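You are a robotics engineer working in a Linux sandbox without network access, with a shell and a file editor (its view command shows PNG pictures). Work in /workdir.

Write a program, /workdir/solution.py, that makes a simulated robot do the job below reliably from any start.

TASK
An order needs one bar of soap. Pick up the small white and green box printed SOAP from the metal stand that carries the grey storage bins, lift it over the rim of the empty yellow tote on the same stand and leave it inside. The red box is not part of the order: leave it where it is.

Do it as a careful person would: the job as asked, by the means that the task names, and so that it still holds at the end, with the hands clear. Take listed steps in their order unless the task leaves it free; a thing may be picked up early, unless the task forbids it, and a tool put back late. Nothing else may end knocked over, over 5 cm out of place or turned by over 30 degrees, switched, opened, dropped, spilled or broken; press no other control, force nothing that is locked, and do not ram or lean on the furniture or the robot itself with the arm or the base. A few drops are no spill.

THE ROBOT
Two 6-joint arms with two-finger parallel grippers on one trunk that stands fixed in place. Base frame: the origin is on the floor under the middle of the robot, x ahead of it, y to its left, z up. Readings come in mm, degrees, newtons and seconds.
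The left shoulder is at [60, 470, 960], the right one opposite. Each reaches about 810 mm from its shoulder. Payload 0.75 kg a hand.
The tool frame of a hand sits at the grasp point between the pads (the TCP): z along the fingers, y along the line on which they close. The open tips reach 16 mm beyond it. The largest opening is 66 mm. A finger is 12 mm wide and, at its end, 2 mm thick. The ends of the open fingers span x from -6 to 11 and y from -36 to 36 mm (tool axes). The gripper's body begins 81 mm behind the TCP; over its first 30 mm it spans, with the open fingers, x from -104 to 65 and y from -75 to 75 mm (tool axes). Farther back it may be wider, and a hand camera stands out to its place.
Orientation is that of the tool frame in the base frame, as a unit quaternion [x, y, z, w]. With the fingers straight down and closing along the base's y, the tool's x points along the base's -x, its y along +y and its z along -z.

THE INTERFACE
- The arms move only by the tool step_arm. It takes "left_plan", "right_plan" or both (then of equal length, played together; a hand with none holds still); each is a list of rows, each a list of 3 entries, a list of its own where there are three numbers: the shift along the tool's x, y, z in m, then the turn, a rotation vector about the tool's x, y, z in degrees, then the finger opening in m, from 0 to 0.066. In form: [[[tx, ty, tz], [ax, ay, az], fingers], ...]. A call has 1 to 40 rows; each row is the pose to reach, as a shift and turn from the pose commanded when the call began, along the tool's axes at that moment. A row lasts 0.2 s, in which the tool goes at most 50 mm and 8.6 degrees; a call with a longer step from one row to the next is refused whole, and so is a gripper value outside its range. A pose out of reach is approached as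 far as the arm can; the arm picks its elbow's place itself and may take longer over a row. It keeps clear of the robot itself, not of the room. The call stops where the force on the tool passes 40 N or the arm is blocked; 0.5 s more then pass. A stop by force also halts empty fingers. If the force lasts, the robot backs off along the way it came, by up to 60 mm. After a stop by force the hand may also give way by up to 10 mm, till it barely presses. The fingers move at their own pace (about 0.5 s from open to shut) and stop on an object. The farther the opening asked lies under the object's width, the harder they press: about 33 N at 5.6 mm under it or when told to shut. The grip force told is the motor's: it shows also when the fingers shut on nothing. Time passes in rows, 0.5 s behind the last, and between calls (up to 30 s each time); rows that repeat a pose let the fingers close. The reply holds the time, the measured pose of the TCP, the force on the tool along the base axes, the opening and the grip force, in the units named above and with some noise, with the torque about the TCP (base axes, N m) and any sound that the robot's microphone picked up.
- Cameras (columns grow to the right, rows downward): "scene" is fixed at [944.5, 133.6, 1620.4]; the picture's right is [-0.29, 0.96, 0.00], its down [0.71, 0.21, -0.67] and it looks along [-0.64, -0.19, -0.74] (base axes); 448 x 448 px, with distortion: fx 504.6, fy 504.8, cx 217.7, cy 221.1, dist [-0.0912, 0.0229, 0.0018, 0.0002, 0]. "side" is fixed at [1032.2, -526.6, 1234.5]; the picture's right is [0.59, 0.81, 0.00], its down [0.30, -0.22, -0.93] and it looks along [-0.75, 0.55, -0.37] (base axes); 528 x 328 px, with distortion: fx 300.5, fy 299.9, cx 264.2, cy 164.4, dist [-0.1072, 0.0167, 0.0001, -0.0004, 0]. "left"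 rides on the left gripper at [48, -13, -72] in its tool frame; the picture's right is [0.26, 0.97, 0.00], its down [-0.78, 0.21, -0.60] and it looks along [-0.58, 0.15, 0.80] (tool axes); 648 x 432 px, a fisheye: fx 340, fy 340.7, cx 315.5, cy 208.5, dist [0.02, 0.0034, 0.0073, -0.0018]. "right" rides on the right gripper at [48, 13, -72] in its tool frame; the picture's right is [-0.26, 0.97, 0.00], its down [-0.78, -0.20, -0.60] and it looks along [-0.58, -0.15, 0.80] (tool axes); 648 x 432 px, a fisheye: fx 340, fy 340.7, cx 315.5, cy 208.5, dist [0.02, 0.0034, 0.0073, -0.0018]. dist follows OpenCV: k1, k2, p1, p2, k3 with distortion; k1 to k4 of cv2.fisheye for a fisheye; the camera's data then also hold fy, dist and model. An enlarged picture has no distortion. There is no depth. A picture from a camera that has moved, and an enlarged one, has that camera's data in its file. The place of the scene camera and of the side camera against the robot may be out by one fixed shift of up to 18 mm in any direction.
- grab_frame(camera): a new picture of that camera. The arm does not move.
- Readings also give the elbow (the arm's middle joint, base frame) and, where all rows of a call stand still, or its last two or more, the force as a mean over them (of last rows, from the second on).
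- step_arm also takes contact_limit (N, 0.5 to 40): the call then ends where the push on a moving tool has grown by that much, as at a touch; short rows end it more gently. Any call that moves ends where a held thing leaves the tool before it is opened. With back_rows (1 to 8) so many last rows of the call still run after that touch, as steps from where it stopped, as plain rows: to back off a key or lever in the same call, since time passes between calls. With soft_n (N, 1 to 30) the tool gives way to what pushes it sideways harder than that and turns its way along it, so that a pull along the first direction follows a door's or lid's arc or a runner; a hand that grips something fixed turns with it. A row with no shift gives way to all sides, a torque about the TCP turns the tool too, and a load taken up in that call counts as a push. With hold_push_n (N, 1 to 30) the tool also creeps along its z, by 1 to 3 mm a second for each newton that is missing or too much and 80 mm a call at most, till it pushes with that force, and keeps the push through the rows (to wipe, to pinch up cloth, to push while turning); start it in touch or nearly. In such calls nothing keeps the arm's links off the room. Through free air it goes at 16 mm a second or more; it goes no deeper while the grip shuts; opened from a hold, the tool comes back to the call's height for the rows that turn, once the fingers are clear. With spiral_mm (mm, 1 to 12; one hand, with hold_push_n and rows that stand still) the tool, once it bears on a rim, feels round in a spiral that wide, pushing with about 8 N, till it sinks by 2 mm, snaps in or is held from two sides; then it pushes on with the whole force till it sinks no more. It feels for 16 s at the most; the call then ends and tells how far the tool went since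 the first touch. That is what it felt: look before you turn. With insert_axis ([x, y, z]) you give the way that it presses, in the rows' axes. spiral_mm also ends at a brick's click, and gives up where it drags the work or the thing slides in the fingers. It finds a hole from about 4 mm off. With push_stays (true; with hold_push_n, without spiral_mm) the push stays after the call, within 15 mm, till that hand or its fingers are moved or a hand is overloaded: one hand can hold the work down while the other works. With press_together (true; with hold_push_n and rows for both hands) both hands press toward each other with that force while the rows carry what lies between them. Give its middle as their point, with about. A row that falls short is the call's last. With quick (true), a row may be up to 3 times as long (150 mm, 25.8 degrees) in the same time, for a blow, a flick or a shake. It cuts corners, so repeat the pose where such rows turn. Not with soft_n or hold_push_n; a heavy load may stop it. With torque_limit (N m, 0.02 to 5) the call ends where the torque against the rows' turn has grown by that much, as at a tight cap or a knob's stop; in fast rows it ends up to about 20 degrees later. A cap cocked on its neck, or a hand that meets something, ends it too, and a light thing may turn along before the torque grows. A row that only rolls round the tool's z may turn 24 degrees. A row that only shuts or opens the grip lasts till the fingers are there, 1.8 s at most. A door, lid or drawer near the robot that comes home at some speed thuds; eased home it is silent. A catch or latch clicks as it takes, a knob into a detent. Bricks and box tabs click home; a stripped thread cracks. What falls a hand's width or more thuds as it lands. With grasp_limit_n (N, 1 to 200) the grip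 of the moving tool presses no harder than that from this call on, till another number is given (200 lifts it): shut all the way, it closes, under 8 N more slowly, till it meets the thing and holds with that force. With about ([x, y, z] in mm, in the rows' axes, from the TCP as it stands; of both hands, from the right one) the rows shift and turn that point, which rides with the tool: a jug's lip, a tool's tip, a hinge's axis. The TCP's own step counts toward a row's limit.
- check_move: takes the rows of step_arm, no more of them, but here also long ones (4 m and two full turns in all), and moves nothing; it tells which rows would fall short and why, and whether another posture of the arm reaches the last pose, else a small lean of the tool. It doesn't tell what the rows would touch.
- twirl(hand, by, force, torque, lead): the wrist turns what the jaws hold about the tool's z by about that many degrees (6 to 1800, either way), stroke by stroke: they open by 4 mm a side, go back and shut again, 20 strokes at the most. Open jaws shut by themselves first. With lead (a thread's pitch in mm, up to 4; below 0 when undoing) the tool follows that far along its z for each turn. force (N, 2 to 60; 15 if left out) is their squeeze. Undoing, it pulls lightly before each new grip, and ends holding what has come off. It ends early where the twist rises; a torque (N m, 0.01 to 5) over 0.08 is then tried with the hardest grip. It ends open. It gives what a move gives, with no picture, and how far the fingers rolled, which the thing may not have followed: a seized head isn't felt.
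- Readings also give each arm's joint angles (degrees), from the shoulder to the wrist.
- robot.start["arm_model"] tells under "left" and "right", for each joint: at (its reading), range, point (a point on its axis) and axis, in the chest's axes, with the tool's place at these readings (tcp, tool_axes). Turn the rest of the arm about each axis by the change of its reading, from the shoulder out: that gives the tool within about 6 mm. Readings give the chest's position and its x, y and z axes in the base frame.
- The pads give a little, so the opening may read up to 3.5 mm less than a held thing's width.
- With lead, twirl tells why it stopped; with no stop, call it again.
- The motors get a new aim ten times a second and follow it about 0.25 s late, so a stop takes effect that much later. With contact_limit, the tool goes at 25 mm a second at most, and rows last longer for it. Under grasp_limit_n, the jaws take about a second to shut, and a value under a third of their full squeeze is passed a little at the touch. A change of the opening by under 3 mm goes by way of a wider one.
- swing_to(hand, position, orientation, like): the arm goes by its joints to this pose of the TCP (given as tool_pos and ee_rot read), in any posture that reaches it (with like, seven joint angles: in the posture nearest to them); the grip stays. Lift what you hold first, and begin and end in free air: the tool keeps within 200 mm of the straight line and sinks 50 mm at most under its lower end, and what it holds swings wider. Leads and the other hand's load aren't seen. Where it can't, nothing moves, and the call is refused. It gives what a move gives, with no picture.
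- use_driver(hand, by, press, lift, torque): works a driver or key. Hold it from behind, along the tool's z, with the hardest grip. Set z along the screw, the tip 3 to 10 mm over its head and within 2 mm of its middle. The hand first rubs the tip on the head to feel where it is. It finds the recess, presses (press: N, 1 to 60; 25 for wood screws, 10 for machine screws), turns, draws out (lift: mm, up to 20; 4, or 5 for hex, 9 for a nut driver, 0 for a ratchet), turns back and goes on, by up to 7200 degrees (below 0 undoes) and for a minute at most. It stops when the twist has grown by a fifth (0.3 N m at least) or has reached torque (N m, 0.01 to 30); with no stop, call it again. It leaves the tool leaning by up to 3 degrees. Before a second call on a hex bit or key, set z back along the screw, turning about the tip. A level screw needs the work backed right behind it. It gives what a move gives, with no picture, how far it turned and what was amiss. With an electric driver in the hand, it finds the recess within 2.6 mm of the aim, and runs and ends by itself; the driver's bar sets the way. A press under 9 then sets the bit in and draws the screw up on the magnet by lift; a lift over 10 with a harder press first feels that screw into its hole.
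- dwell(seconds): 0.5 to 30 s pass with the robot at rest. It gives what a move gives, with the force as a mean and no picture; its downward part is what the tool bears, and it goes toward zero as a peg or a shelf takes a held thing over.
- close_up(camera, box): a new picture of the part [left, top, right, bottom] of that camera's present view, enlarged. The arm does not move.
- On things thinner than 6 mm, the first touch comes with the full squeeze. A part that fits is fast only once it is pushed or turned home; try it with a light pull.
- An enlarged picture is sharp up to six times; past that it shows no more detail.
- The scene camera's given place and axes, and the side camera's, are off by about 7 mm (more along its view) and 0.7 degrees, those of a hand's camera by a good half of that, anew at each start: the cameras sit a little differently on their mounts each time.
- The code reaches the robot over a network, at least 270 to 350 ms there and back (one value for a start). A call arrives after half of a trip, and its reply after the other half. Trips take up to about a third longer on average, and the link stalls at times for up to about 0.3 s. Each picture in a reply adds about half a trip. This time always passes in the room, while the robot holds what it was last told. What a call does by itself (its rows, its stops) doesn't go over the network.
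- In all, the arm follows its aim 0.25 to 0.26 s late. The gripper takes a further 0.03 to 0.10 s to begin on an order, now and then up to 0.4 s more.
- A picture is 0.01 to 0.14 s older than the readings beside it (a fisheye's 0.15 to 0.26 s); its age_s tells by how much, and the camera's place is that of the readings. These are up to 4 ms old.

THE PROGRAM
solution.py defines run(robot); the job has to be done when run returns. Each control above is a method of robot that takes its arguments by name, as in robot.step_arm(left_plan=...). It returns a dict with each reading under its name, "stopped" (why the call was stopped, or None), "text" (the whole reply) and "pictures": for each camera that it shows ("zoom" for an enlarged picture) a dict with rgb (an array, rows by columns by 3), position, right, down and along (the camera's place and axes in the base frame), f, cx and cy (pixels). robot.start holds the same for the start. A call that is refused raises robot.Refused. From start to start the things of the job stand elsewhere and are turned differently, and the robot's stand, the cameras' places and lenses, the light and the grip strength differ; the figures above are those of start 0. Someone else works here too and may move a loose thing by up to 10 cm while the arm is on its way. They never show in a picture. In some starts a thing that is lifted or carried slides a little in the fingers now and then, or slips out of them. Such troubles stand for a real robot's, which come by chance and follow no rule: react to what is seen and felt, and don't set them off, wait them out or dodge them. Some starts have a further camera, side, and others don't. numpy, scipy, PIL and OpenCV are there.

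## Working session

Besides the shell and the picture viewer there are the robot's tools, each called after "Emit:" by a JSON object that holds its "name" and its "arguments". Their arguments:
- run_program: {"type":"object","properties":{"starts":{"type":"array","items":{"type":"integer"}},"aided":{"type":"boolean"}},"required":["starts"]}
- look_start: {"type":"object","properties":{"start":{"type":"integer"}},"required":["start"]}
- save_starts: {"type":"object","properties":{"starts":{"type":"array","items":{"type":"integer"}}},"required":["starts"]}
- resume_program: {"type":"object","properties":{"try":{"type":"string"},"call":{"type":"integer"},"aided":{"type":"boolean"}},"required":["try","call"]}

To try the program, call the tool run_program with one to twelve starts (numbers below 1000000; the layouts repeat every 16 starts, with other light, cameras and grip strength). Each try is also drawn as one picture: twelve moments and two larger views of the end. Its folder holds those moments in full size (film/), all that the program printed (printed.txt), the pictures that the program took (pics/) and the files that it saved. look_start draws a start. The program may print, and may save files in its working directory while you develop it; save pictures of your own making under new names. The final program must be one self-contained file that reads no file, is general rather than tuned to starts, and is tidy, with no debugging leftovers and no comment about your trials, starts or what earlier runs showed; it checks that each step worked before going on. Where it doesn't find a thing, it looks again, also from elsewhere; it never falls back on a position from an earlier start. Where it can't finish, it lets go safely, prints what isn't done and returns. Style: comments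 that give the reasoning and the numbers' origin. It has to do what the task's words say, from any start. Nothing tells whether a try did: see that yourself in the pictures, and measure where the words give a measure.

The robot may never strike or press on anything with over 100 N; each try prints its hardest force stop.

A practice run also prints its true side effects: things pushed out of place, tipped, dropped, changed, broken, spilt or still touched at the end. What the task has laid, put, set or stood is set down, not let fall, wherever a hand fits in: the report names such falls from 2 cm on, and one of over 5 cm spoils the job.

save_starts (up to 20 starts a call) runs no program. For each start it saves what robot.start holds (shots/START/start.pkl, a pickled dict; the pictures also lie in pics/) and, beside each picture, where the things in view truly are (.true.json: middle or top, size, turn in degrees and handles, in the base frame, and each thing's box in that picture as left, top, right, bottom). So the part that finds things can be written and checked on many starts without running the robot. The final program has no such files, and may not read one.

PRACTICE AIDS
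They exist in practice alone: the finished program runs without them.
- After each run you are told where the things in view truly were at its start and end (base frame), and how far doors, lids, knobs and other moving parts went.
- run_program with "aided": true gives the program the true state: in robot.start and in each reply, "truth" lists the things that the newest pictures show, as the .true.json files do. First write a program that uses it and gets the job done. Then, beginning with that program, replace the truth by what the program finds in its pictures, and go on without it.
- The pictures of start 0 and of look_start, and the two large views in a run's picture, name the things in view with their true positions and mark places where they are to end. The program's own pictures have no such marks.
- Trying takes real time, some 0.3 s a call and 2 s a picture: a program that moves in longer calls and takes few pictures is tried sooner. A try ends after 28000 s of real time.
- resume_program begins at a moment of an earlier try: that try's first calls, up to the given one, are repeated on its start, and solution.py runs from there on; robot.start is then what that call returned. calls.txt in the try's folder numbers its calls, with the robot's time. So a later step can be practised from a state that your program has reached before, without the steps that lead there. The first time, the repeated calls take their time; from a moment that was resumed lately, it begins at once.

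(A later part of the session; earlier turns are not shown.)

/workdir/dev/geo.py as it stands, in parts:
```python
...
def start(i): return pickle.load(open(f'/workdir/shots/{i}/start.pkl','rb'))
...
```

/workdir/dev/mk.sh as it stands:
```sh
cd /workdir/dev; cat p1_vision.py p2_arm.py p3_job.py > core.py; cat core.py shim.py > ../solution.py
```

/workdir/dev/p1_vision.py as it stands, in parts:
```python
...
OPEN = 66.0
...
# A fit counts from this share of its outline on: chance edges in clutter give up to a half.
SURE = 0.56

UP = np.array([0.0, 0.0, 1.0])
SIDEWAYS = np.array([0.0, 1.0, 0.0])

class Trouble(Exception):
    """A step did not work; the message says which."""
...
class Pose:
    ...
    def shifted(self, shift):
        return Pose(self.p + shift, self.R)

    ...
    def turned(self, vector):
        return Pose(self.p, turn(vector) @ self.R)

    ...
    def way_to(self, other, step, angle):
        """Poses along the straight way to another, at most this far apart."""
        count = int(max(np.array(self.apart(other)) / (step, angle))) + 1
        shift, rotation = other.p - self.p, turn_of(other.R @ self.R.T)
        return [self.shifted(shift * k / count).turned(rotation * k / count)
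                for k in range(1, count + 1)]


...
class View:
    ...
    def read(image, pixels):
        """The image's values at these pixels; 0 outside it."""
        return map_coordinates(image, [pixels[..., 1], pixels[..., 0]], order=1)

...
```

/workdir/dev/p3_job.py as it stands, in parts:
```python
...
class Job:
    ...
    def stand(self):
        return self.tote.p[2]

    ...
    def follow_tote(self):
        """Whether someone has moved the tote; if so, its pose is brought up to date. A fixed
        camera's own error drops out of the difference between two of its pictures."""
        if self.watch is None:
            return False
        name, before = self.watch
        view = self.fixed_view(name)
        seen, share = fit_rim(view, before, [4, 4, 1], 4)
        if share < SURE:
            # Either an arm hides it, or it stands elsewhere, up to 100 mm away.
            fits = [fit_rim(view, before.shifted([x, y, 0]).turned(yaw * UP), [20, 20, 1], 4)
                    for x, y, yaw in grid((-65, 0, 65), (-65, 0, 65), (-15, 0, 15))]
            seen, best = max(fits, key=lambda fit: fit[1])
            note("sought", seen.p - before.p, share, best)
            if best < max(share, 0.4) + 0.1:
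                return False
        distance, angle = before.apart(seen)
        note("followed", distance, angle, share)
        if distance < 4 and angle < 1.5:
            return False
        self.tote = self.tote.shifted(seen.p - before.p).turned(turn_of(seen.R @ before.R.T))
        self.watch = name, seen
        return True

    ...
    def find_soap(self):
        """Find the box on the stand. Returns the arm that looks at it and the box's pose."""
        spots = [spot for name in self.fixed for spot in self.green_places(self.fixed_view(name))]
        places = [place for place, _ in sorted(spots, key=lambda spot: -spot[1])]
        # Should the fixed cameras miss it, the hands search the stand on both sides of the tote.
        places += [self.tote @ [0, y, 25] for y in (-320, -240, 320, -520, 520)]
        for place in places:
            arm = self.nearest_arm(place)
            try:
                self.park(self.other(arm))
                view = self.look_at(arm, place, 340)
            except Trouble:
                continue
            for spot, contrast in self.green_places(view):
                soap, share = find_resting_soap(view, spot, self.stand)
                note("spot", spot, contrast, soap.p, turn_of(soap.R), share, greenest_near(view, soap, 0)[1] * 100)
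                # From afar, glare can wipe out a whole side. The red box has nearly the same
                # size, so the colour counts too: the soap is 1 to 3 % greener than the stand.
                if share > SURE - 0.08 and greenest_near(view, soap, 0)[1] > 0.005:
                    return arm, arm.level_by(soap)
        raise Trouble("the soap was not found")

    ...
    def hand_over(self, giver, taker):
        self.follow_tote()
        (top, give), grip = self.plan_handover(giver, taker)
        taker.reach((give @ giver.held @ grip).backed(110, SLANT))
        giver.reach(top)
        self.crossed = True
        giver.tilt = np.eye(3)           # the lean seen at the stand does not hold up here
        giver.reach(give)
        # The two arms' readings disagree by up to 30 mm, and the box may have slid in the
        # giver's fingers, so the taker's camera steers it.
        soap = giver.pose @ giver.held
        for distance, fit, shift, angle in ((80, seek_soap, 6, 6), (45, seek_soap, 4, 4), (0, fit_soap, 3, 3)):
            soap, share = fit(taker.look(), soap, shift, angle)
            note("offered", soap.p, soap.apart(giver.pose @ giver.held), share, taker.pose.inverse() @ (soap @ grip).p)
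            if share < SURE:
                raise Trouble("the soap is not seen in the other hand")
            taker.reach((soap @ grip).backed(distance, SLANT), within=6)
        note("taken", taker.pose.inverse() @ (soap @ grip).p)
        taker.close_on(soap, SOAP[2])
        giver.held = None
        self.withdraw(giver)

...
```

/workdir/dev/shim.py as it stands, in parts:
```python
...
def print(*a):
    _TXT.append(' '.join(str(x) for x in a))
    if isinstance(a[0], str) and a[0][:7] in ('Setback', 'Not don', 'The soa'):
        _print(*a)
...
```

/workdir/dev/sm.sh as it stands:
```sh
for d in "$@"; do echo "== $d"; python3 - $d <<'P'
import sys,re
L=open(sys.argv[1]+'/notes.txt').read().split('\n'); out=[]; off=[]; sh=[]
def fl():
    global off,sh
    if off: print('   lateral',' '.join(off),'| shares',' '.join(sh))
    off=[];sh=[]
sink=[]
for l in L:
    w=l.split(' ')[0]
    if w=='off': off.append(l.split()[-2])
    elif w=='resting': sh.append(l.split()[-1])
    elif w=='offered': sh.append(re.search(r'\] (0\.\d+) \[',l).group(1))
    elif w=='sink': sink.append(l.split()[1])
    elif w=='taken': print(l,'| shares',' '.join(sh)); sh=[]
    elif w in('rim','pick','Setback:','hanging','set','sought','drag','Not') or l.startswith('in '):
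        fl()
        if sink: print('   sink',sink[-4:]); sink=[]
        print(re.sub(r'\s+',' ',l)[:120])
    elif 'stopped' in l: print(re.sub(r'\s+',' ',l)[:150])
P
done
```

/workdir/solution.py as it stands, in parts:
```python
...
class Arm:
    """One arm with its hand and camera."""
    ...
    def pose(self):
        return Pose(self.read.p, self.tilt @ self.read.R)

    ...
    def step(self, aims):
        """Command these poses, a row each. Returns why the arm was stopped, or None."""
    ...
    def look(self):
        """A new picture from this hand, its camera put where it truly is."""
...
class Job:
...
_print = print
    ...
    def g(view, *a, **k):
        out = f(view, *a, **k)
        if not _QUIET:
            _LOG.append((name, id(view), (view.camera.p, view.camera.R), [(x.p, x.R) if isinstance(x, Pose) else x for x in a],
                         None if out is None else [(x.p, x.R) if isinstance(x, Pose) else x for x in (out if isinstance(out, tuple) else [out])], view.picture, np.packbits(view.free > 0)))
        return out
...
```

```bash
cd /workdir/dev; sh sm.sh ../runs/011_start* | grep -v "^in \[" | cut -c1-140; grep -h "^spot" ../runs/011*/notes.txt | awk '{print $(NF-1),$NF}' | tr '\n' ';'
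```

```text
== ../runs/011_start12
rim left [503.42 55.83 689.17] 0.72
pick [ 0. 160. 0.] 20.59 0.48 1
   lateral 2.28 1.17 0.19 -0.3 0.22 | shares 0.72 0.69 0.7 0.71 0.71 0.73
taken [ 0.4   0.84 -0.3 ] | shares 0.58 0.66 0.74
set down [504.11 144.56 774.37] [ -0.41 -0.4 -90.45] 27.55 0.27 1 [504.12 145.44 871.76]
hanging [ 2.04 -1.86 1.01] [2.9 0.8] 0.64
   sink ['20.73', '11.83', '9.53', '9.33']
in tote 2272
== ../runs/011_start13
rim left [518.34 17.23 700.29] 0.78
pick [ 0. 160. -0.] 22.58 0.67 1
   lateral -1.84 -1.14 0.92 0.76 -0.64 | shares 0.74 0.72 0.74 0.74 0.73 0.72
 #27 r t=36 rows=13 [550.6, -321.6, 877.1] F [2 1 5] o 0.0 J [19 26 90 -7 47 24] stopped in row 10 (right hand): the held thing left the too
Setback: the soap slipped out of the right hand
rim left [518.09 17.12 700.52] 0.79
pick [ 0. 160. -0.] 28.48 0.69 1
   lateral -1.72 -0.63 -0.26 0.98 -0.98 | shares 0.73 0.74 0.72 0.74 0.74 0.7
taken [ 1.21 -1.16  0.53] | shares 0.75 0.79 0.77
set down [516.92 96.71 791.46] [ -7.74 -7.86 -88.91] 26.68 0.59 1 [516.66 114.6 893.41]
hanging [ 0.3 -0.14 -1.79] [1.8 1.3] 0.64
   sink ['1.93', '-3.37', '-4.87', '-4.97']
in tote 2212
== ../runs/011_start21
rim left [561.07 111.61 702.5 ] 0.83
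pick [ 0. 160. -0.] 28.09 0.41 1
   lateral 0.43 -1.02 -0.49 1.09 -1.7 0.46 | shares 0.75 0.78 0.77 0.79 0.78 0.76 0.75
taken [0.3  0.23 0.46] | shares 0.68 0.68 0.76
sought [-0.23 0.27 -0.02] 0.55 0.56
set down [559.47 201.33 789. ] [ 0.15 0.15 -88.98] 27.77 0.57 1 [559.47 201.01 884.85]
hanging [ -0.47 3.59 -11.02] [11.6 7.9] 0.72
   sink ['-0.46', '-4.56', '-4.86', '-5.16']
in tote 2293
== ../runs/011_start31
rim right [456.1 2.39 696.49] 0.8
pick [ -0. -160. -0.] 16.76 0.42 1
   lateral 0.3 -0.46 -0.04 0.61 | shares 0.82 0.82 0.81 0.83 0.82
taken [-0.68  0.4   0.66] | shares 0.66 0.74 0.73
set down [455.94 90.89 782.73] [ -0.18 -0.18 -89.9 ] 27.75 0.24 1 [455.94 91.27 878.75]
hanging [-0.24 -0.85 0.68] [1.1 1. ] 0.7
   sink ['8.16', '2.56', '-0.74', '-0.74']
in tote 2317
== ../runs/011_start34
rim left [555.18 104.81 700.13] 0.81
pick [ 1.23 159.86 6.98] 25.59 0.34 1
   lateral 4.89 0.25 -0.7 -0.52 0.01 | shares 0.73 0.73 0.69 0.71 0.7 0.7
taken [ 0.2  -0.51  0.04] | shares 0.66 0.77 0.75
set down [554.26 195.09 786.47] [ -0.05 -0.05 -89.42] 27.79 0.54 1 [554.26 195.19 882.2 ]
hanging [ 1.39 3.88 -10.44] [11.2 3.2] 0.71
   sink ['7.34', '1.74', '-1.46', '-1.66']
in tote 2474
== ../runs/011_start36
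rim left [504.38 60.5 703.47] 0.76
pick [ 0. 160. -0.] 28.3 0.54 1
   lateral 3.91 -0.55 0.42 -1.11 | shares 0.72 0.7 0.7 0.71 0.7
taken [0.67 1.55 0.14] | shares 0.69 0.71 0.66
sought [-0.22 0.42 0.02] 0.53 0.54
set down [504.11 149.39 789.33] [ -0.1 -0.1 -89.83] 27.71 0.24 1 [504.11 149.61 885.62]
hanging [-0.09 5.83 -1.27] [6. 4.2] 0.64
   sink ['6.97', '1.87', '-0.13', '-0.33']
in tote 2354
== ../runs/011_start37
rim left [563.11 108.57 694.19] 0.79
pick [ 0. 160. 0.] 27.71 0.43 1
   lateral 1.27 0.15 -0.79 2.47 0.12 | shares 0.7 0.69 0.7 0.71 0.71 0.69
taken [-2.79  2.24  0.86] | shares 0.74 0.78 0.78
set down [564.26 200.74 781.11] [ 0.18 0.18 -90.72] 27.82 0.64 1 [564.25 200.36 876.61]
hanging [ 0.3 -0.08 0.99] [1. 3.5] 0.72
   sink ['14.42', '7.72', '5.72', '5.72']
in tote 2295
== ../runs/011_start8
rim left [557.27 53.19 693.94] 0.81
pick [177.27 0. -31.26] 16.16 0.27 1
   lateral -4.39 -3.75 1.02 -0.74 0.53 | shares 0.7 0.69 0.69 0.67 0.67 0.67
taken [-0.97  1.43 -0.96] | shares 0.72 0.76 0.76
set down [557.52 133.06 782.6 ] [ -7.46 -7.44 -89.96] 26.44 0.83 2 [557.58 150.39 886.32]
hanging [ 2.68 -1.08 -0.6 ] [2.9 1.7] 0.69
   sink ['7.8', '4.2', '3.4', '1.1']
in tote 2269
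0.69 2.85;0.68 2.09;0.76 2.55;0.78 2.76;0.73 3.09;0.69 2.65;0.74 2.6;0.71 2.1;0.67 3.24;
```

```bash
cd /workdir/dev; export OMP_NUM_THREADS=1; python3 - <<'P'
def rep(a,b):
    global s
    assert s.count(a)==1,(s.count(a),a)
    s=s.replace(a,b)
s=open('p3_job.py').read()
rep('''        for distance, fit, shift, angle in ((80, seek_soap, 6, 6), (45, seek_soap, 4, 4), (0, fit_soap, 3, 3)):
            soap, share = fit(taker.look(), soap, shift, angle)
''','''        for distance, fit, spread in ((80, seek_soap, 6), (45, seek_soap, 4), (0, fit_soap, 3)):
            soap, share = fit(taker.look(), soap, spread, spread)
''')
rep('''            if share < SURE:
                raise Trouble("the soap is not seen in the other hand")
''','''            if share < (LIKELY if distance > 60 else SURE):
                raise Trouble("the soap is not seen in the other hand")
''')
rep('share > SURE - 0.08 and','share > LIKELY and')
rep('''                # From afar, glare can wipe out a whole side. The red box has nearly the same
                # size, so the colour counts too: the soap is 1 to 3 % greener than the stand.
''','''                # The red box has nearly the same size, so the colour counts too: the soap is
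                # 1 to 3 % greener than the stand.
''')
open('p3_job.py','w').write(s)
s=open('p1_vision.py').read()
rep('''SURE = 0.56
''','''SURE = 0.56
# Glare can wipe out a whole side, so less will do where a closer look is still to come.
LIKELY = 0.47
''')
open('p1_vision.py','w').write(s)
from geo import start
modes={14:('drop','give'),15:('drop','mid'),16:('drop','mid2'),17:('drop','above'),18:('move',-70,-30,40),19:('move',-40,30,-20),20:('move',60,-20,85),22:('move',20,-30,-50)}
M={tuple(start(i)['left_tool_pos'])+tuple(start(i)['right_force']):m for i,m in modes.items()}
assert len(M)==len(modes)
open('fault.py','w').write('''

# ---- development only: faults made on purpose
_M=%r
_run2=run
def run(robot):
    key=min(_M,key=lambda k: np.abs(np.array(k)-np.r_[robot.start['left_tool_pos'],robot.start['right_force']])@[1,1,1,.01,.01,.01])
    mode=_M[key]; _print('TEST',mode); done=[]
    reach,pick=Arm.reach,Job.pick
    def drop(arm):
        done.append(1); _print('dropping at',arm.pose.p); arm.grip=OPEN; arm.step([arm.aim]*3); arm.grip=0; arm.step([arm.aim]*4)
    def new_reach(arm,goal,within=10):
        if mode[0]=='drop' and not done and arm.held is not None:
            if arm.side=='right' and arm.pose.p[2]>950 and mode[1]!='above':
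                way=arm.pose.way_to(goal,10,2); reach(arm,way[int((len(way)-1)*{'give':1,'mid':.42,'mid2':.25}[mode[1]])],20); drop(arm)
            if arm.side=='left':
                reach(arm,goal,within); drop(arm)
        return reach(arm,goal,within)
    def new_pick(job,arm,soap):
        pick(job,arm,soap)
        if mode[0]=='move' and not done:
            done.append(1); g=arm.pose; goal=g.shifted([mode[1],mode[2],0]).turned(mode[3]*UP)
            arm.reach(g.shifted([0,-10,25])); arm.reach(goal.shifted(25*UP)); arm.reach(goal.shifted(3*UP),4); arm.held=None
            raise Trouble('TEST moved')
    Arm.reach,Job.pick=new_reach,new_pick
    try: _run2(robot)
    finally: Arm.reach,Job.pick=reach,pick
'''%M)
P
sh mk.sh; cp ../solution.py sol_dev_ok.py; cat fault.py >> ../solution.py; python3 -c "import ast;ast.parse(open('../solution.py').read())"; head -5 fault.py | cut -c1-900
```

```text
# ---- development only: faults made on purpose
_M={(277.4, 87.0, 1105.2, 0.5, -0.9, 0.6): ('drop', 'give'), (397.1, 469.5, 1131.6, 0.3, 0.4, 1.3): ('drop', 'mid'), (286.2, 49.4, 1105.0, 0.9, 0.0, 0.3): ('drop', 'mid2'), (283.6, 63.4, 1105.3, -0.6, 0.4, 0.1): ('drop', 'above'), (268.1, 111.4, 1105.7, -0.3, -0.9, -0.4): ('move', -70, -30, 40), (280.0, 78.0, 1105.3, 0.5, 1.3, 0.5): ('move', -40, 30, -20), (280.9, 73.5, 1105.1, -0.5, -0.1, 0.3): ('move', 60, -20, 85), (287.4, 40.5, 1104.5, 0.1, 0.1, 0.0): ('move', 20, -30, -50)}
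_run2=run
```

Emit:
{"name": "run_program", "arguments": {"starts": [14,15,16,17,18,19,20,22]}}

```text
start 14: the program ran to its end; ended at 72 s after 48 calls; force stops 0; side effects: none; picture: runs/012_start14/film.png
truly, at the start (base frame, mm): soap box middle [550.0, -250.0, 719.0], turned 0.0 degrees; open tub middle [510.0, 60.0, 811.0], turned 0.0 degrees
truly, at the end (base frame, mm): soap box middle [546.0, -28.0, 736.0], turned 81.0 degrees; open tub middle [510.0, 60.0, 811.0], turned 0.0 degrees; stationery box middle [550.0, -400.0, 724.0], turned -90.0 degrees; second clamp lever middle [690.0, 304.0, 743.0], turned to -0.0 degrees (shut 0.0, open 100.0)
truly, parts that move: third clamp lever turns from 0 (shut) to 100 (open) degrees: -0 at the start, -0 to -0 on the way, -0 at the end; third clamp plunger slides from -1 (shut) to 24 (open) mm: 0.4 at the start, 0.4 to 0.4 on the way, 0.4 at the end; third clamp tip slides from 0 (shut) to 5 (open) mm: 2 at the start, 2 to 2 on the way, 2 at the end; fourth clamp lever turns from 0 (shut) to 100 (open) degrees: -0 at the start, -0 to -0 on the way, -0 at the end; second clamp lever turns from 0 (shut) to 100 (open) degrees: -0 at the start, -0 to -0 on the way, -0 at the end
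TEST ('drop', 'give')
dropping at [ 492.6  -38.  1002.3]
Setback: the soap slipped out of the right hand
The soap is in the tote.

start 15: the program ran to its end; ended at 118 s after 82 calls; force stops 0; side effects: none; picture: runs/012_start15/film.png
truly, at the start (base frame, mm): soap box middle [500.0, -300.0, 719.0], turned 0.0 degrees; open tub middle [460.0, 10.0, 811.0], turned 0.0 degrees
truly, at the end (base frame, mm): soap box middle [482.0, -58.0, 723.0], turned 2.0 degrees; open tub middle [460.0, 10.0, 811.0], turned 0.0 degrees; stationery box middle [500.0, -450.0, 724.0], turned -90.0 degrees; second clamp lever middle [640.0, 253.0, 743.0], turned to -0.0 degrees (shut 0.0, open 100.0); third clamp lever middle [640.0, -223.0, 743.0], turned to -0.0 degrees (shut 0.0, open 100.0)
truly, parts that move: third clamp lever turns from 0 (shut) to 100 (open) degrees: -0 at the start, -0 to -0 on the way, -0 at the end; third clamp plunger slides from -1 (shut) to 24 (open) mm: 0.4 at the start, 0.4 to 0.4 on the way, 0.4 at the end; third clamp tip slides from 0 (shut) to 5 (open) mm: 2 at the start, 2 to 2 on the way, 2 at the end; fourth clamp lever turns from 0 (shut) to 100 (open) degrees: -0 at the start, -0 to -0 on the way, -0 at the end; second clamp lever turns from 0 (shut) to 100 (open) degrees: -0 at the start, -0 to -0 on the way, -0 at the end
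TEST ('drop', 'mid')
Setback: the soap slipped out of the right hand
dropping at [ 464.3 -164.7  998.1]
Setback: the soap slipped out of the right hand
The soap is in the tote.

start 16: the program ran to its end; ended at 150 s after 107 calls; force stops 0; side effects: none; picture: runs/012_start16/film.png
truly, at the start (base frame, mm): soap box middle [550.0, -250.0, 719.0], turned 0.0 degrees; open tub middle [510.0, 60.0, 811.0], turned 0.0 degrees
truly, at the end (base frame, mm): soap box middle [524.0, 153.0, 753.0], turned 162.0 degrees; open tub middle [510.0, 60.0, 811.0], turned 0.0 degrees; stationery box middle [550.0, -400.0, 724.0], turned -90.0 degrees; second clamp lever middle [690.0, 304.0, 743.0], turned to -0.0 degrees (shut 0.0, open 100.0)
truly, parts that move: third clamp lever turns from 0 (shut) to 100 (open) degrees: -0 at the start, -0 to -0 on the way, -0 at the end; third clamp plunger slides from -1 (shut) to 24 (open) mm: 0.4 at the start, 0.4 to 0.4 on the way, 0.4 at the end; third clamp tip slides from 0 (shut) to 5 (open) mm: 2 at the start, 2 to 2 on the way, 2 at the end; fourth clamp lever turns from 0 (shut) to 100 (open) degrees: -0 at the start, -0 to -0 on the way, -0 at the end; second clamp lever turns from 0 (shut) to 100 (open) degrees: -0 at the start, -0 to -0 on the way, -0 at the end; second clamp plunger slides from -1 (shut) to 24 (open) mm: 0.4 at the start, 0.4 to 0.4 on the way, 0.4 at the end; second clamp tip slides from 0 (shut) to 5 (open) mm: 2 at the start, 2 to 2 on the way, 2 at the end
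TEST ('drop', 'mid2')
dropping at [ 539.3 -219.1 1013.3]
Setback: the soap slipped out of the right hand
The soap is in the tote.

start 17: the program ran to its end; ended at 205 s after 142 calls; force stops 0; side effects: none; picture: runs/012_start17/film.png
truly, at the start (base frame, mm): soap box middle [600.0, -250.0, 719.0], turned 0.0 degrees; open tub middle [560.0, 60.0, 811.0], turned 0.0 degrees
truly, at the end (base frame, mm): soap box middle [534.0, 128.0, 753.0], turned 143.0 degrees; open tub middle [560.0, 60.0, 811.0], turned 0.0 degrees; second clamp lever middle [740.0, 304.0, 743.0], turned to -0.0 degrees (shut 0.0, open 100.0); stationery box middle [600.0, -400.0, 724.0], turned -90.0 degrees
truly, parts that move: third clamp lever turns from 0 (shut) to 100 (open) degrees: -0 at the start, -0 to -0 on the way, -0 at the end; third clamp plunger slides from -1 (shut) to 24 (open) mm: 0.4 at the start, 0.4 to 0.4 on the way, 0.4 at the end; third clamp tip slides from 0 (shut) to 5 (open) mm: 2 at the start, 2 to 2 on the way, 2 at the end; fourth clamp lever turns from 0 (shut) to 100 (open) degrees: -0 at the start, -0 to -0 on the way, -0 at the end; second clamp lever turns from 0 (shut) to 100 (open) degrees: -0 at the start, -0 to -0 on the way, -0 at the end; second clamp plunger slides from -1 (shut) to 24 (open) mm: 0.4 at the start, 0.4 to 0.4 on the way, 0.4 at the end; second clamp tip slides from 0 (shut) to 5 (open) mm: 2 at the start, 2 to 2 on the way, 2 at the end
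TEST ('drop', 'above')
Setback: the soap slipped out of the right hand
Setback: the soap slipped out of the right hand
dropping at [556.7 149.8 895. ]
Setback: the soap slipped out of the left hand
The soap is in the tote.

start 18: the program ran to its end; ended at 132 s after 99 calls; force stops 0; side effects: none; picture: runs/012_start18/film.png
truly, at the start (base frame, mm): soap box middle [600.0, -200.0, 719.0], turned 0.0 degrees; open tub middle [560.0, 110.0, 811.0], turned 0.0 degrees
truly, at the end (base frame, mm): soap box middle [556.0, 195.0, 753.0], turned 100.0 degrees; open tub middle [560.0, 110.0, 811.0], turned 0.0 degrees; second clamp lever middle [740.0, 354.0, 743.0], turned to -0.0 degrees (shut 0.0, open 100.0); stationery box middle [600.0, -350.0, 724.0], turned -90.0 degrees
truly, parts that move: third clamp lever turns from 0 (shut) to 100 (open) degrees: -0 at the start, -0 to -0 on the way, -0 at the end; third clamp plunger slides from -1 (shut) to 24 (open) mm: 0.4 at the start, 0.4 to 0.4 on the way, 0.4 at the end; third clamp tip slides from 0 (shut) to 5 (open) mm: 2 at the start, 2 to 2 on the way, 2 at the end; fourth clamp lever turns from 0 (shut) to 100 (open) degrees: -0 at the start, -0 to -0 on the way, -0 at the end; second clamp lever turns from 0 (shut) to 100 (open) degrees: -0 at the start, -0 to -0 on the way, -0 at the end
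TEST ('move', -70, -30, 40)
Setback: TEST moved
The soap is in the tote.

start 19: the program ran to its end; ended at 170 s after 138 calls; force stops 0; side effects: none; picture: runs/012_start19/film.png
truly, at the start (base frame, mm): soap box middle [600.0, -250.0, 719.0], turned 0.0 degrees; open tub middle [560.0, 60.0, 811.0], turned 0.0 degrees
truly, at the end (base frame, mm): soap box middle [562.0, 129.0, 753.0], turned 92.0 degrees; open tub middle [560.0, 62.0, 811.0], turned 0.0 degrees; second clamp lever middle [740.0, 304.0, 743.0], turned to -0.0 degrees (shut 0.0, open 100.0); stationery box middle [600.0, -400.0, 724.0], turned -90.0 degrees
truly, parts that move: third clamp lever turns from 0 (shut) to 100 (open) degrees: -0 at the start, -0 to -0 on the way, -0 at the end; third clamp plunger slides from -1 (shut) to 24 (open) mm: 0.4 at the start, 0.4 to 0.4 on the way, 0.4 at the end; third clamp tip slides from 0 (shut) to 5 (open) mm: 2 at the start, 2 to 2 on the way, 2 at the end; fourth clamp lever turns from 0 (shut) to 100 (open) degrees: -0 at the start, -0 to -0 on the way, -0 at the end; second clamp lever turns from 0 (shut) to 100 (open) degrees: -0 at the start, -0 to -0 on the way, -0 at the end; second clamp plunger slides from -1 (shut) to 24 (open) mm: 0.4 at the start, 0.4 to 0.4 on the way, 0.4 at the end; second clamp tip slides from 0 (shut) to 5 (open) mm: 2 at the start, 2 to 2 on the way, 2 at the end
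TEST ('move', -40, 30, -20)
Setback: TEST moved
Setback: the soap slipped out of the right hand
The soap is in the tote.

start 20: the program ran to its end; ended at 141 s after 107 calls; force stops 1, the hardest at 40 N; side effects: none; picture: runs/012_start20/film.png
truly, at the start (base frame, mm): soap box middle [550.0, -250.0, 719.0], turned 0.0 degrees; open tub middle [510.0, 60.0, 811.0], turned 0.0 degrees
truly, at the end (base frame, mm): soap box middle [530.0, 161.0, 753.0], turned 56.0 degrees; open tub middle [510.0, 60.0, 811.0], turned 0.0 degrees; stationery box middle [550.0, -400.0, 724.0], turned -90.0 degrees; second clamp lever middle [690.0, 304.0, 743.0], turned to -0.0 degrees (shut 0.0, open 100.0)
truly, parts that move: third clamp lever turns from 0 (shut) to 100 (open) degrees: -0 at the start, -0 to -0 on the way, -0 at the end; third clamp plunger slides from -1 (shut) to 24 (open) mm: 0.4 at the start, 0.4 to 0.4 on the way, 0.4 at the end; third clamp tip slides from 0 (shut) to 5 (open) mm: 2 at the start, 2 to 2 on the way, 2 at the end; fourth clamp lever turns from 0 (shut) to 100 (open) degrees: -0 at the start, -0 to -0 on the way, -0 at the end; fourth clamp plunger slides from -1 (shut) to 24 (open) mm: 0.4 at the start, 0.4 to 0.4 on the way, 0.4 at the end; fourth clamp tip slides from 0 (shut) to 5 (open) mm: 2 at the start, 2 to 2 on the way, 2 at the end; second clamp lever turns from 0 (shut) to 100 (open) degrees: -0 at the start, -0 to -0 on the way, -0 at the end; second clamp plunger slides from -1 (shut) to 24 (open) mm: 0.4 at the start, 0.4 to 0.4 on the way, 0.4 at the end
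TEST ('move', 60, -20, 85)
Setback: TEST moved
The soap is in the tote.

start 22: the program ran to its end; ended at 193 s after 143 calls; force stops 0; side effects: none; picture: runs/012_start22/film.png
truly, at the start (base frame, mm): soap box middle [500.0, -250.0, 719.0], turned 0.0 degrees; open tub middle [460.0, 60.0, 811.0], turned 0.0 degrees
truly, at the end (base frame, mm): soap box middle [465.0, 143.0, 753.0], turned 79.0 degrees; open tub middle [460.0, 60.0, 811.0], turned 0.0 degrees; stationery box middle [500.0, -405.0, 724.0], turned -90.0 degrees; second clamp lever middle [640.0, 304.0, 743.0], turned to -0.0 degrees (shut 0.0, open 100.0)
truly, parts that move: second clamp lever turns from 0 (shut) to 100 (open) degrees: -0 at the start, -0 to -0 on the way, -0 at the end; third clamp lever turns from 0 (shut) to 100 (open) degrees: -0 at the start, -0 to -0 on the way, -0 at the end; third clamp plunger slides from -1 (shut) to 24 (open) mm: 0.4 at the start, 0.4 to 0.4 on the way, 0.4 at the end; third clamp tip slides from 0 (shut) to 5 (open) mm: 2 at the start, 2 to 2 on the way, 2 at the end; fourth clamp lever turns from 0 (shut) to 100 (open) degrees: -0 at the start, -0 to -0 on the way, -0 at the end; fourth clamp plunger slides from -1 (shut) to 24 (open) mm: 0.4 at the start, 0.4 to 0.4 on the way, 0.4 at the end
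TEST ('move', 20, -30, -50)
Setback: TEST moved
Setback: the soap slipped out of the right hand
The soap is in the tote.
```

```bash
cd /workdir/dev; cp sol_dev_ok.py ../solution.py; sh sm.sh ../runs/012_start1[4-7] | grep -E "==|in tote|Setb|pick|sought" | cut -c1-110;  sh sm.sh ../runs/012_start1[89] ../runs/012_start2* | grep -v "^in \[" | cut -c1-150; echo; grep -E "^(watch|followed|Setback|pick|handover|set down)" ../runs/012_start19/notes.txt | cut -c1-120; grep -B6 -A5 stopped ../runs/012_start20/notes.txt | cut -c1-250
```

```text
== ../runs/012_start14
pick [-177.27 -0. 31.26] 15.1 0.53 1
Setback: the soap slipped out of the right hand
in tote 1532
== ../runs/012_start15
pick [177.27 0. 31.26] 23.04 0.43 1
Setback: the soap slipped out of the right hand
pick [ -0. -160. 0.] 30.46 0.11 1
Setback: the soap slipped out of the right hand
in tote 2905
== ../runs/012_start16
pick [177.27 0. -31.26] 31.29 0.62 1
Setback: the soap slipped out of the right hand
in tote 0
in tote 0
pick [ 1.5 154.87 6.76] 8.67 0.99 1
in tote 2330
== ../runs/012_start17
pick [ 0. 160. -0.] 21.26 0.28 1
Setback: the soap slipped out of the right hand
pick [ 0. 160. -0.] 45.07 0.44 1
Setback: the soap slipped out of the right hand
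pick [177.27 0. -31.26] 44.12 0.51 1
Setback: the soap slipped out of the left hand
in tote 2526
== ../runs/012_start18
rim left [557.01 105.27 690.78] 0.74
pick [ 0. 160. 0.] 18.8 0.43 1
   lateral 0.71 -1.43 1.32 0.31 0.36 | shares 0.73 0.69 0.73 0.73 0.72 0.7
Setback: TEST moved
rim left [554.84 100.08 699.93] 0.77
pick [ 0. 160. 0.] 30.38 0.82 1
   lateral 2.11 2.06 -0.45 0.07 | shares 0.7 0.71 0.68 0.66 0.67
taken [ 2.79 -0.62  0.46] | shares 0.69 0.77 0.74
set down [555.1 187.78 785.5 ] [ -0.04 -0.04 -90.17] 27.68 0.61 1 [555.1 187.86 881.98]
hanging [ 0.35 2.47 -1.07] [2.7 2. ] 0.65
   sink ['7.37', '1.37', '0.87', '0.57']
in tote 2372
== ../runs/012_start19
rim left [561.91 59.13 699.87] 0.8
pick [ 0. 160. -0.] 23.25 0.27 1
   lateral 0.31 0.15 -0.08 -0.36 0.23 | shares 0.69 0.69 0.67 0.67 0.65 0.67
Setback: TEST moved
rim left [562.98 58.62 701.07] 0.81
pick [177.27 0. -31.26] 12.07 0.47 1
   lateral -1.05 0.95 -2.09 1.64 -0.15 | shares 0.69 0.68 0.66 0.67 0.66 0.68
 #65 r t=74 rows=13 [540.8, -250.6, 860.1] F [4 2 4] o 0.0 J [ 29 31 87 -15 46 39] stopped in row 9 (right hand): the held thing left the tool; the co
Setback: the soap slipped out of the right hand
rim left [562.25 58.59 700.3 ] 0.82
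pick [ 0. 160. 0.] 18.94 0.51 1
   lateral 2.85 -2.68 0.26 -1.43 0.53 | shares 0.67 0.68 0.68 0.71 0.66 0.65
taken [ 1.45 -0.67  0.57] | shares 0.79 0.72 0.73
set down [561.2 137.92 791.09] [ -8.06 -8.17 -88.97] 26.58 0.81 1 [560.95 156.65 893.61]
hanging [ 0.83 1.7 -0.13] [1.9 3.3] 0.71
   sink ['9.26', '-0.14', '-2.34', '-2.74']
in tote 2217
== ../runs/012_start20
rim left [516.23 61.16 698.88] 0.8
pick [-177.27 -0. 31.26] 23.85 0.59 1
   lateral 1.05 0.57 1.35 0.54 0.41 | shares 0.74 0.69 0.71 0.71 0.71 0.69
Setback: TEST moved
rim left [516.42 61.9 699.63] 0.79
pick [ 0. 160. 0.] 45.53 0.46 1
   lateral 3.64 -0.36 -6.92 1.14 -0.35 | shares 0.66 0.76 0.73 0.74 0.74 0.73
taken [-0.22 -0.94 -0.43] | shares 0.74 0.7 0.74
set down [516.17 151.08 785.27] [ 0. 0. -89.84] 27.7 0.39 1 [516.17 151.07 881.63]
 #84 l t=116 rows=22 [515.7, 127.2, 882.5] F [-30 19 -1] o 34.0 J [ 33 53 40 12 89 -49] stopped in row 21 (left hand): the force on the tool passed it
hanging [-2.77 3.45 0.08] [4.4 1.5] 0.72
   sink ['6.2', '-0.5', '-4.3', '-4.3']
in tote 2225
== ../runs/012_start22
rim left [454.93 52.62 702.68] 0.78
pick [177.27 0. -31.26] 16.2 0.76 1
   lateral -0.41 -0.83 -0.82 0.75 0.94 | shares 0.69 0.69 0.66 0.67 0.66 0.67
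Setback: TEST moved
rim left [454.85 51.55 703.21] 0.8
pick [-177.27 -0. -31.26] 26.58 0.04 1
   lateral -5.73 -0.42 0.79 2.45 -2.51 -3.02 -2.0 -0.54 | shares 0.82 0.8 0.75 0.71 0.73 0.75 0.75 0.73 0.74
 #67 r t=85 rows=13 [496.6, -321.3, 919.7] F [4 0 5] o 0.0 J [13 33 71 14 90 48] stopped in row 12 (right hand): the held thing left the tool; the com
Setback: the soap slipped out of the right hand
rim left [454.98 51.68 703.38] 0.79
pick [-177.27 -0. 31.26] 31.78 0.71 1
   lateral 1.91 -2.64 -1.0 1.13 0.27 | shares 0.7 0.7 0.67 0.66 0.63 0.62
taken [ 1.05 -1.73 -1.09] | shares 0.75 0.71 0.7
set down [455.83 139.58 788.23] [ -0.18 -0.18 -90.55] 27.55 0.0 1 [455.83 139.97 885.64]
hanging [-0.24 0.45 -0.56] [0.8 1.8] 0.69
   sink ['8.92', '2.02', '1.32', '0.92']
in tote 2433

watch scene [578.67  56.21 727.98] 0.73
followed 0.14 0.03 0.74
pick [  0. 160.  -0.] 23.25 0.27 1
Setback: TEST moved
watch scene [579.15  57.78 728.08] 0.73
followed 0.07 0.01 0.74
pick [177.27   0.   -31.26] 12.07 0.47 1
followed 0.13 0.03 0.73
handover 2.08 [ 541.32  -24.93 1004.57] [ 0.27  0.8  -0.54] [ 536.22    9.63 1016.57] [ 0.22 -0.84 -0.5 ] [  0.   -25.  
Setback: the soap slipped out of the right hand
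watch scene [579.06  57.77 727.92] 0.74
followed 0.09 0.03 0.73
pick [  0. 160.   0.] 18.94 0.51 1
followed 0.09 0.01 0.74
handover 2.07 [ 541.36  -24.33 1002.13] [ 0.27  0.8  -0.53] [ 535.44    9.61 1015.8 ] [ 0.22 -0.84 -0.5 ] [  0.  -25.  2
followed 0.13 0.03 0.64
set down [561.2  137.92 791.09] [ -8.06  -8.17 -88.97] 26.58 0.81 1 [560.95 156.65 893.61]
followed 0.15 0.08 0.68
  #79 r t=104 rows=3 [480.9, -83.2, 1051.4] F [18 14  4] o 66.0 J [ 36  22  70  22  58 -61]  
  #80 r t=105 rows=1 [475.9, -88.9, 1067.9] F [20 15  5] o 66.0 J [ 36  19  71  21  58 -60]  
  #81 r t=108 rows=14 [320.2, -370.8, 1029.5] F [14  6  2] o 66.0 J [ 22 -15 112  -1  83  21]  
  #82 r t=109 rows=1 [317.8, -372.1, 1019.7] F [11  6  6] o 66.0 J [ 21 -15 114   0  81  21]  
followed 0.21 0.02 0.71
set down [516.17 151.08 785.27] [  0.     0.   -89.84] 27.7 0.39 1 [516.17 151.07 881.63]
  #84 l t=116 rows=22 [515.7, 127.2, 882.5] F [-30  19  -1] o 34.0 J [ 33  53  40  12  89 -49] stopped in row 21 (left hand): the force on the tool passed its limit at 40 N (the readings are from after the stop); the commanded pose is now the measure
  #85 l t=117 rows=3 [515.3, 154.1, 860.7] F [ 28 -18   0] o 34.0 J [ 34  49  51   1  82 -54]  
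  #86 l t=118 rows=1 [515.2, 152.8, 876.5] F [ 0  0 -4] o 34.0 J [ 35  47  51   0  82 -55]  
followed 0.13 0.02 0.76
hanging [-2.77  3.45  0.08] [4.4 1.5] 0.72
  #89 l t=121 rows=3 [521.4, 146.6, 851.5] F [ 6 -4  4] o 34.0 J [ 35  47  56   0  74 -55]  
```

View /workdir/runs/012_start20/film.png

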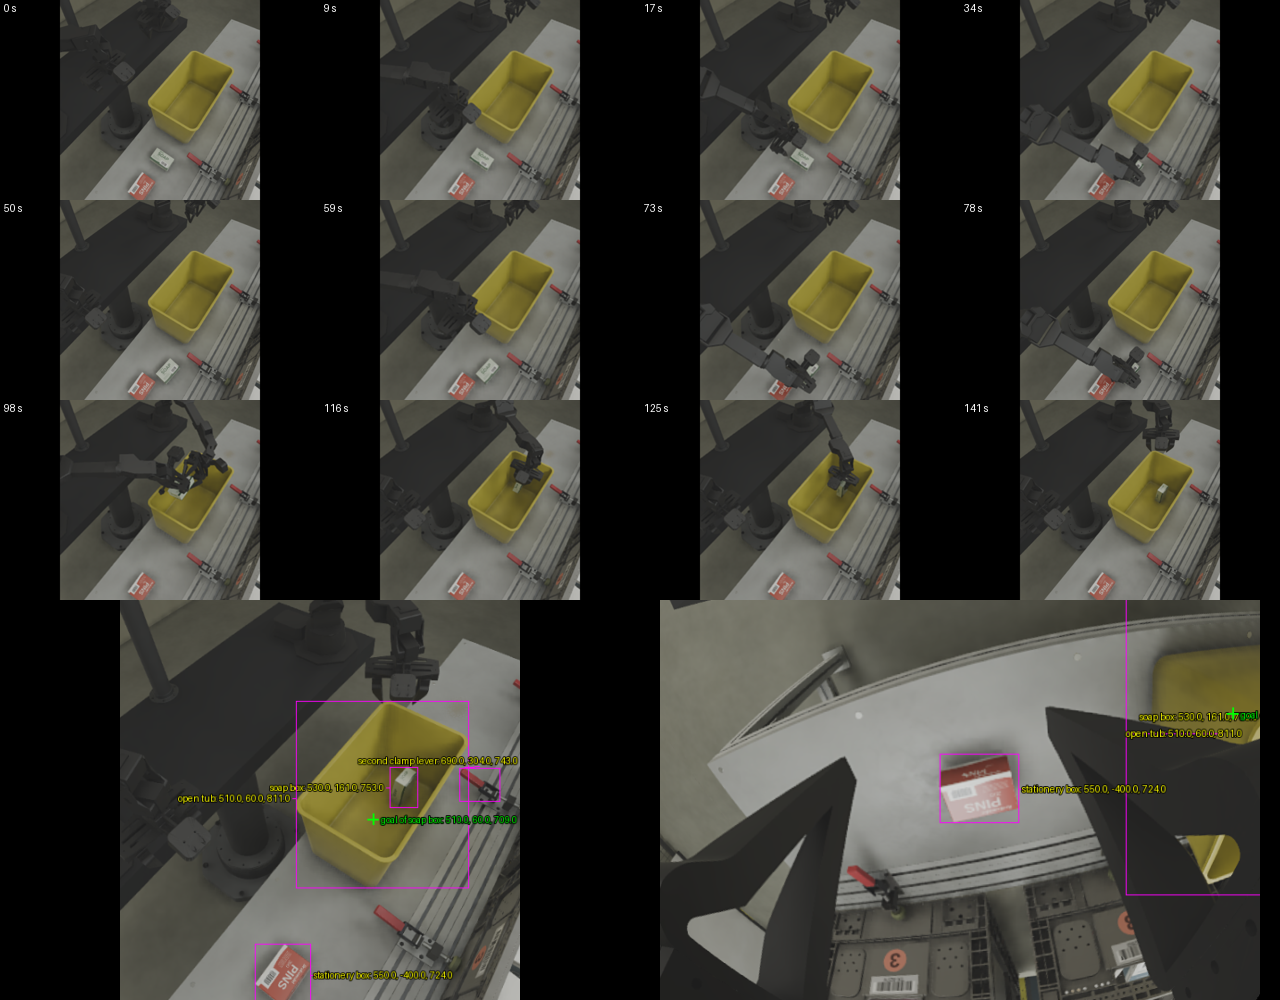

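```bash
cd /workdir/dev; cat > t19.py <<'P'
import glob,re,sys,numpy as np
for r in sorted(glob.glob('../runs/'+sys.argv[1])):
    best=None; J4=999
    for l in open(r+'/notes.txt'):
        m=re.match(r'\s+#(\d+) (\w) .*?rows=(\d+) \[(.*?)\] F \[(.*?)\] o (\S+) J \[(.*?)\](.*)',l)
        if m:
            F=np.linalg.norm(np.array(m[5].split(),float)); J=np.array(m[7].split(),float); J4=min(J4,J[2])
            if best is None or F>best[0]: best=(round(F),m[2],'#'+m[1],'rows',m[3],m[4],'J4',J[2],m[8][:12])
    if best[0]>=29: print(r[-12:],*best,'min J4',J4)
P
python3 t19.py '0[01][0129]_*'; grep -A14 "^set down" ../runs/010_start120/notes.txt | tail -15 | cut -c1-130;  grep -A14 "^set down" ../runs/010_start136/notes.txt | tail -15 | cut -c1-130
```

```text
set down [558.33 128.28 792.63] [ -7.87  -7.49 -92.63] 25.33 0.9 2 [559.19 145.56 893.69]
  #64 l t=88 rows=3 [504.7, 4.2, 985.8] F [ 21 -13   0] o 33.6 J [ 34  35  77  82  42 -42]  
  #65 l t=89 rows=2 [504.3, 11.5, 1010.5] F [ 19 -13   0] o 33.6 J [ 34  32  78  82  42 -42]  
  #66 l t=94 rows=18 [558.5, 149.4, 916.0] F [-32  18  -7] o 33.6 J [ 29  54  32  11  90 -64]  
  #67 l t=95 rows=2 [561.2, 145.0, 898.0] F [ 7 -4  6] o 33.6 J [ 30  55  33   8  87 -64]  
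followed 0.21 0.02 0.7
hanging [-0.06 -0.58 -0.17] [0.6 1.1] 0.73
  #70 l t=98 rows=4 [557.9, 133.8, 827.9] F [0 1 4] o 33.6 J [ 31  58  40   8  77 -63]  
  #71 l t=99 rows=1 [557.4, 131.6, 821.4] F [ 7 -3  4] o 33.6 J [ 32  59  40   8  76 -63]  
sink 29.04
  #72 l t=100 rows=1 [557.3, 131.5, 814.3] F [2 0 4] o 33.6 J [ 32  60  40   8  76 -63]  
sink 21.94
  #73 l t=101 rows=1 [556.9, 130.4, 809.1] F [ 7 -4  5] o 33.6 J [ 32  60  40   8  75 -63]  
sink 16.74
  #74 l t=102 rows=1 [554.3, 130.2, 800.0] F [-18  12   3] o 33.6 J [ 32  61  41   8  75 -63]  
set down [559.09 127.05 789.95] [ -8.48  -8.01 -92.98] 26.52 0.91 2 [560.16 145.95 892.86]
  #45 l t=60 rows=3 [507.6, 5.7, 987.0] F [ 22 -15  -1] o 33.5 J [ 34  36  74  76  43 -41]  
  #46 l t=62 rows=2 [507.9, 10.3, 1010.5] F [ 22 -14   0] o 33.5 J [ 34  33  75  77  43 -41]  
  #47 l t=66 rows=17 [558.9, 149.6, 917.0] F [10 -5  6] o 33.5 J [ 29  53  34  12  88 -66]  
  #48 l t=67 rows=2 [558.7, 145.1, 891.8] F [-31  18  -4] o 33.5 J [ 30  55  34   9  87 -64]  
followed 0.06 0.07 0.65
hanging [1.17 0.41 0.69] [1.4 2.6] 0.67
  #51 l t=70 rows=4 [561.2, 131.9, 830.8] F [ 7 -4  5] o 33.5 J [ 31  58  39   9  77 -64]  
  #52 l t=71 rows=1 [560.2, 132.4, 821.6] F [-12   8   3] o 33.5 J [ 31  59  39   9  77 -64]  
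sink 31.69
  #53 l t=72 rows=1 [562.3, 131.1, 819.3] F [ 7 -4  4] o 33.5 J [ 31  60  39   9  76 -64]  
sink 29.39
  #54 l t=73 rows=1 [561.9, 130.5, 813.7] F [ 4 -2  4] o 33.5 J [ 31  60  39   9  75 -64]  
sink 23.79
  #55 l t=74 rows=1 [559.3, 130.4, 802.6] F [-26  18   2] o 33.5 J [ 31  61  39   9  75 -64]  Traceback (most recent call last):
  File "/workdir/dev/t19.py", line 4, in <module>
    for l in open(r+'/notes.txt'):
             ~~~~^^^^^^^^^^^^^^^^
FileNotFoundError: [Errno 2] No such file or directory: '../runs/002_start0/notes.txt'
```

```bash
cd /workdir/dev; python3 t19.py '009_*'; python3 t19.py '01*'
```

```text
009_start113 32 l #45 rows 13 533.7, 137.8, 885.7 J4 35.0    min J4 35.0
009_start114 30 r #27 rows 2 602.8, -203.4, 991.3 J4 39.0    min J4 39.0
009_start115 35 l #46 rows 12 552.8, 140.3, 891.0 J4 35.0    min J4 35.0
009_start116 36 l #85 rows 22 503.5, 139.5, 875.9 J4 50.0    min J4 50.0
009_start117 34 r #29 rows 2 599.2, -193.1, 988.0 J4 42.0    min J4 37.0
010_start120 37 l #66 rows 18 558.5, 149.4, 916.0 J4 32.0    min J4 32.0
010_start124 33 l #48 rows 21 498.5, 139.8, 849.5 J4 55.0    min J4 55.0
010_start125 33 l #87 rows 19 513.2, 123.5, 871.4 J4 52.0    min J4 51.0
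010_start126 29 l #87 rows 22 500.1, 164.7, 858.3 J4 60.0    min J4 60.0
010_start129 33 l #49 rows 18 556.1, 132.5, 893.8 J4 32.0    min J4 32.0
010_start136 36 l #48 rows 2 558.7, 145.1, 891.8 J4 34.0    min J4 34.0
/011_start12 30 l #45 rows 1 502.8, 146.0, 860.7 J4 56.0    min J4 56.0
/011_start13 37 l #84 rows 19 514.8, 115.4, 872.4 J4 46.0    min J4 46.0
/011_start21 30 l #50 rows 1 558.3, 202.1, 873.1 J4 44.0    min J4 43.0
/011_start31 29 r #2 rows 5 302.1, -93.2, 1121.3 J4 66.0    min J4 42.0
/011_start34 29 l #61 rows 1 484.5, 226.5, 1013.2 J4 60.0    min J4 45.0
/011_start36 30 l #42 rows 22 503.8, 149.1, 867.8 J4 55.0    min J4 55.0
s/011_start8 34 l #48 rows 16 556.1, 153.8, 907.9 J4 40.0    min J4 39.0
/012_start15 33 r #76 rows 3 492.6, -204.8, 1051.5 J4 41.0    min J4 41.0
/012_start16 29 l #87 rows 2 507.7, 151.4, 886.6 J4 55.0    min J4 55.0
/012_start17 29 l #134 rows 1 502.8, 191.3, 1019.0 J4 52.0    min J4 34.0
/012_start19 30 l #132 rows 1 559.9, 139.1, 788.1 J4 44.0    min J4 39.0
/012_start20 36 l #84 rows 22 515.7, 127.2, 882.5 J4 40.0  stopped in  min J4 35.0
```

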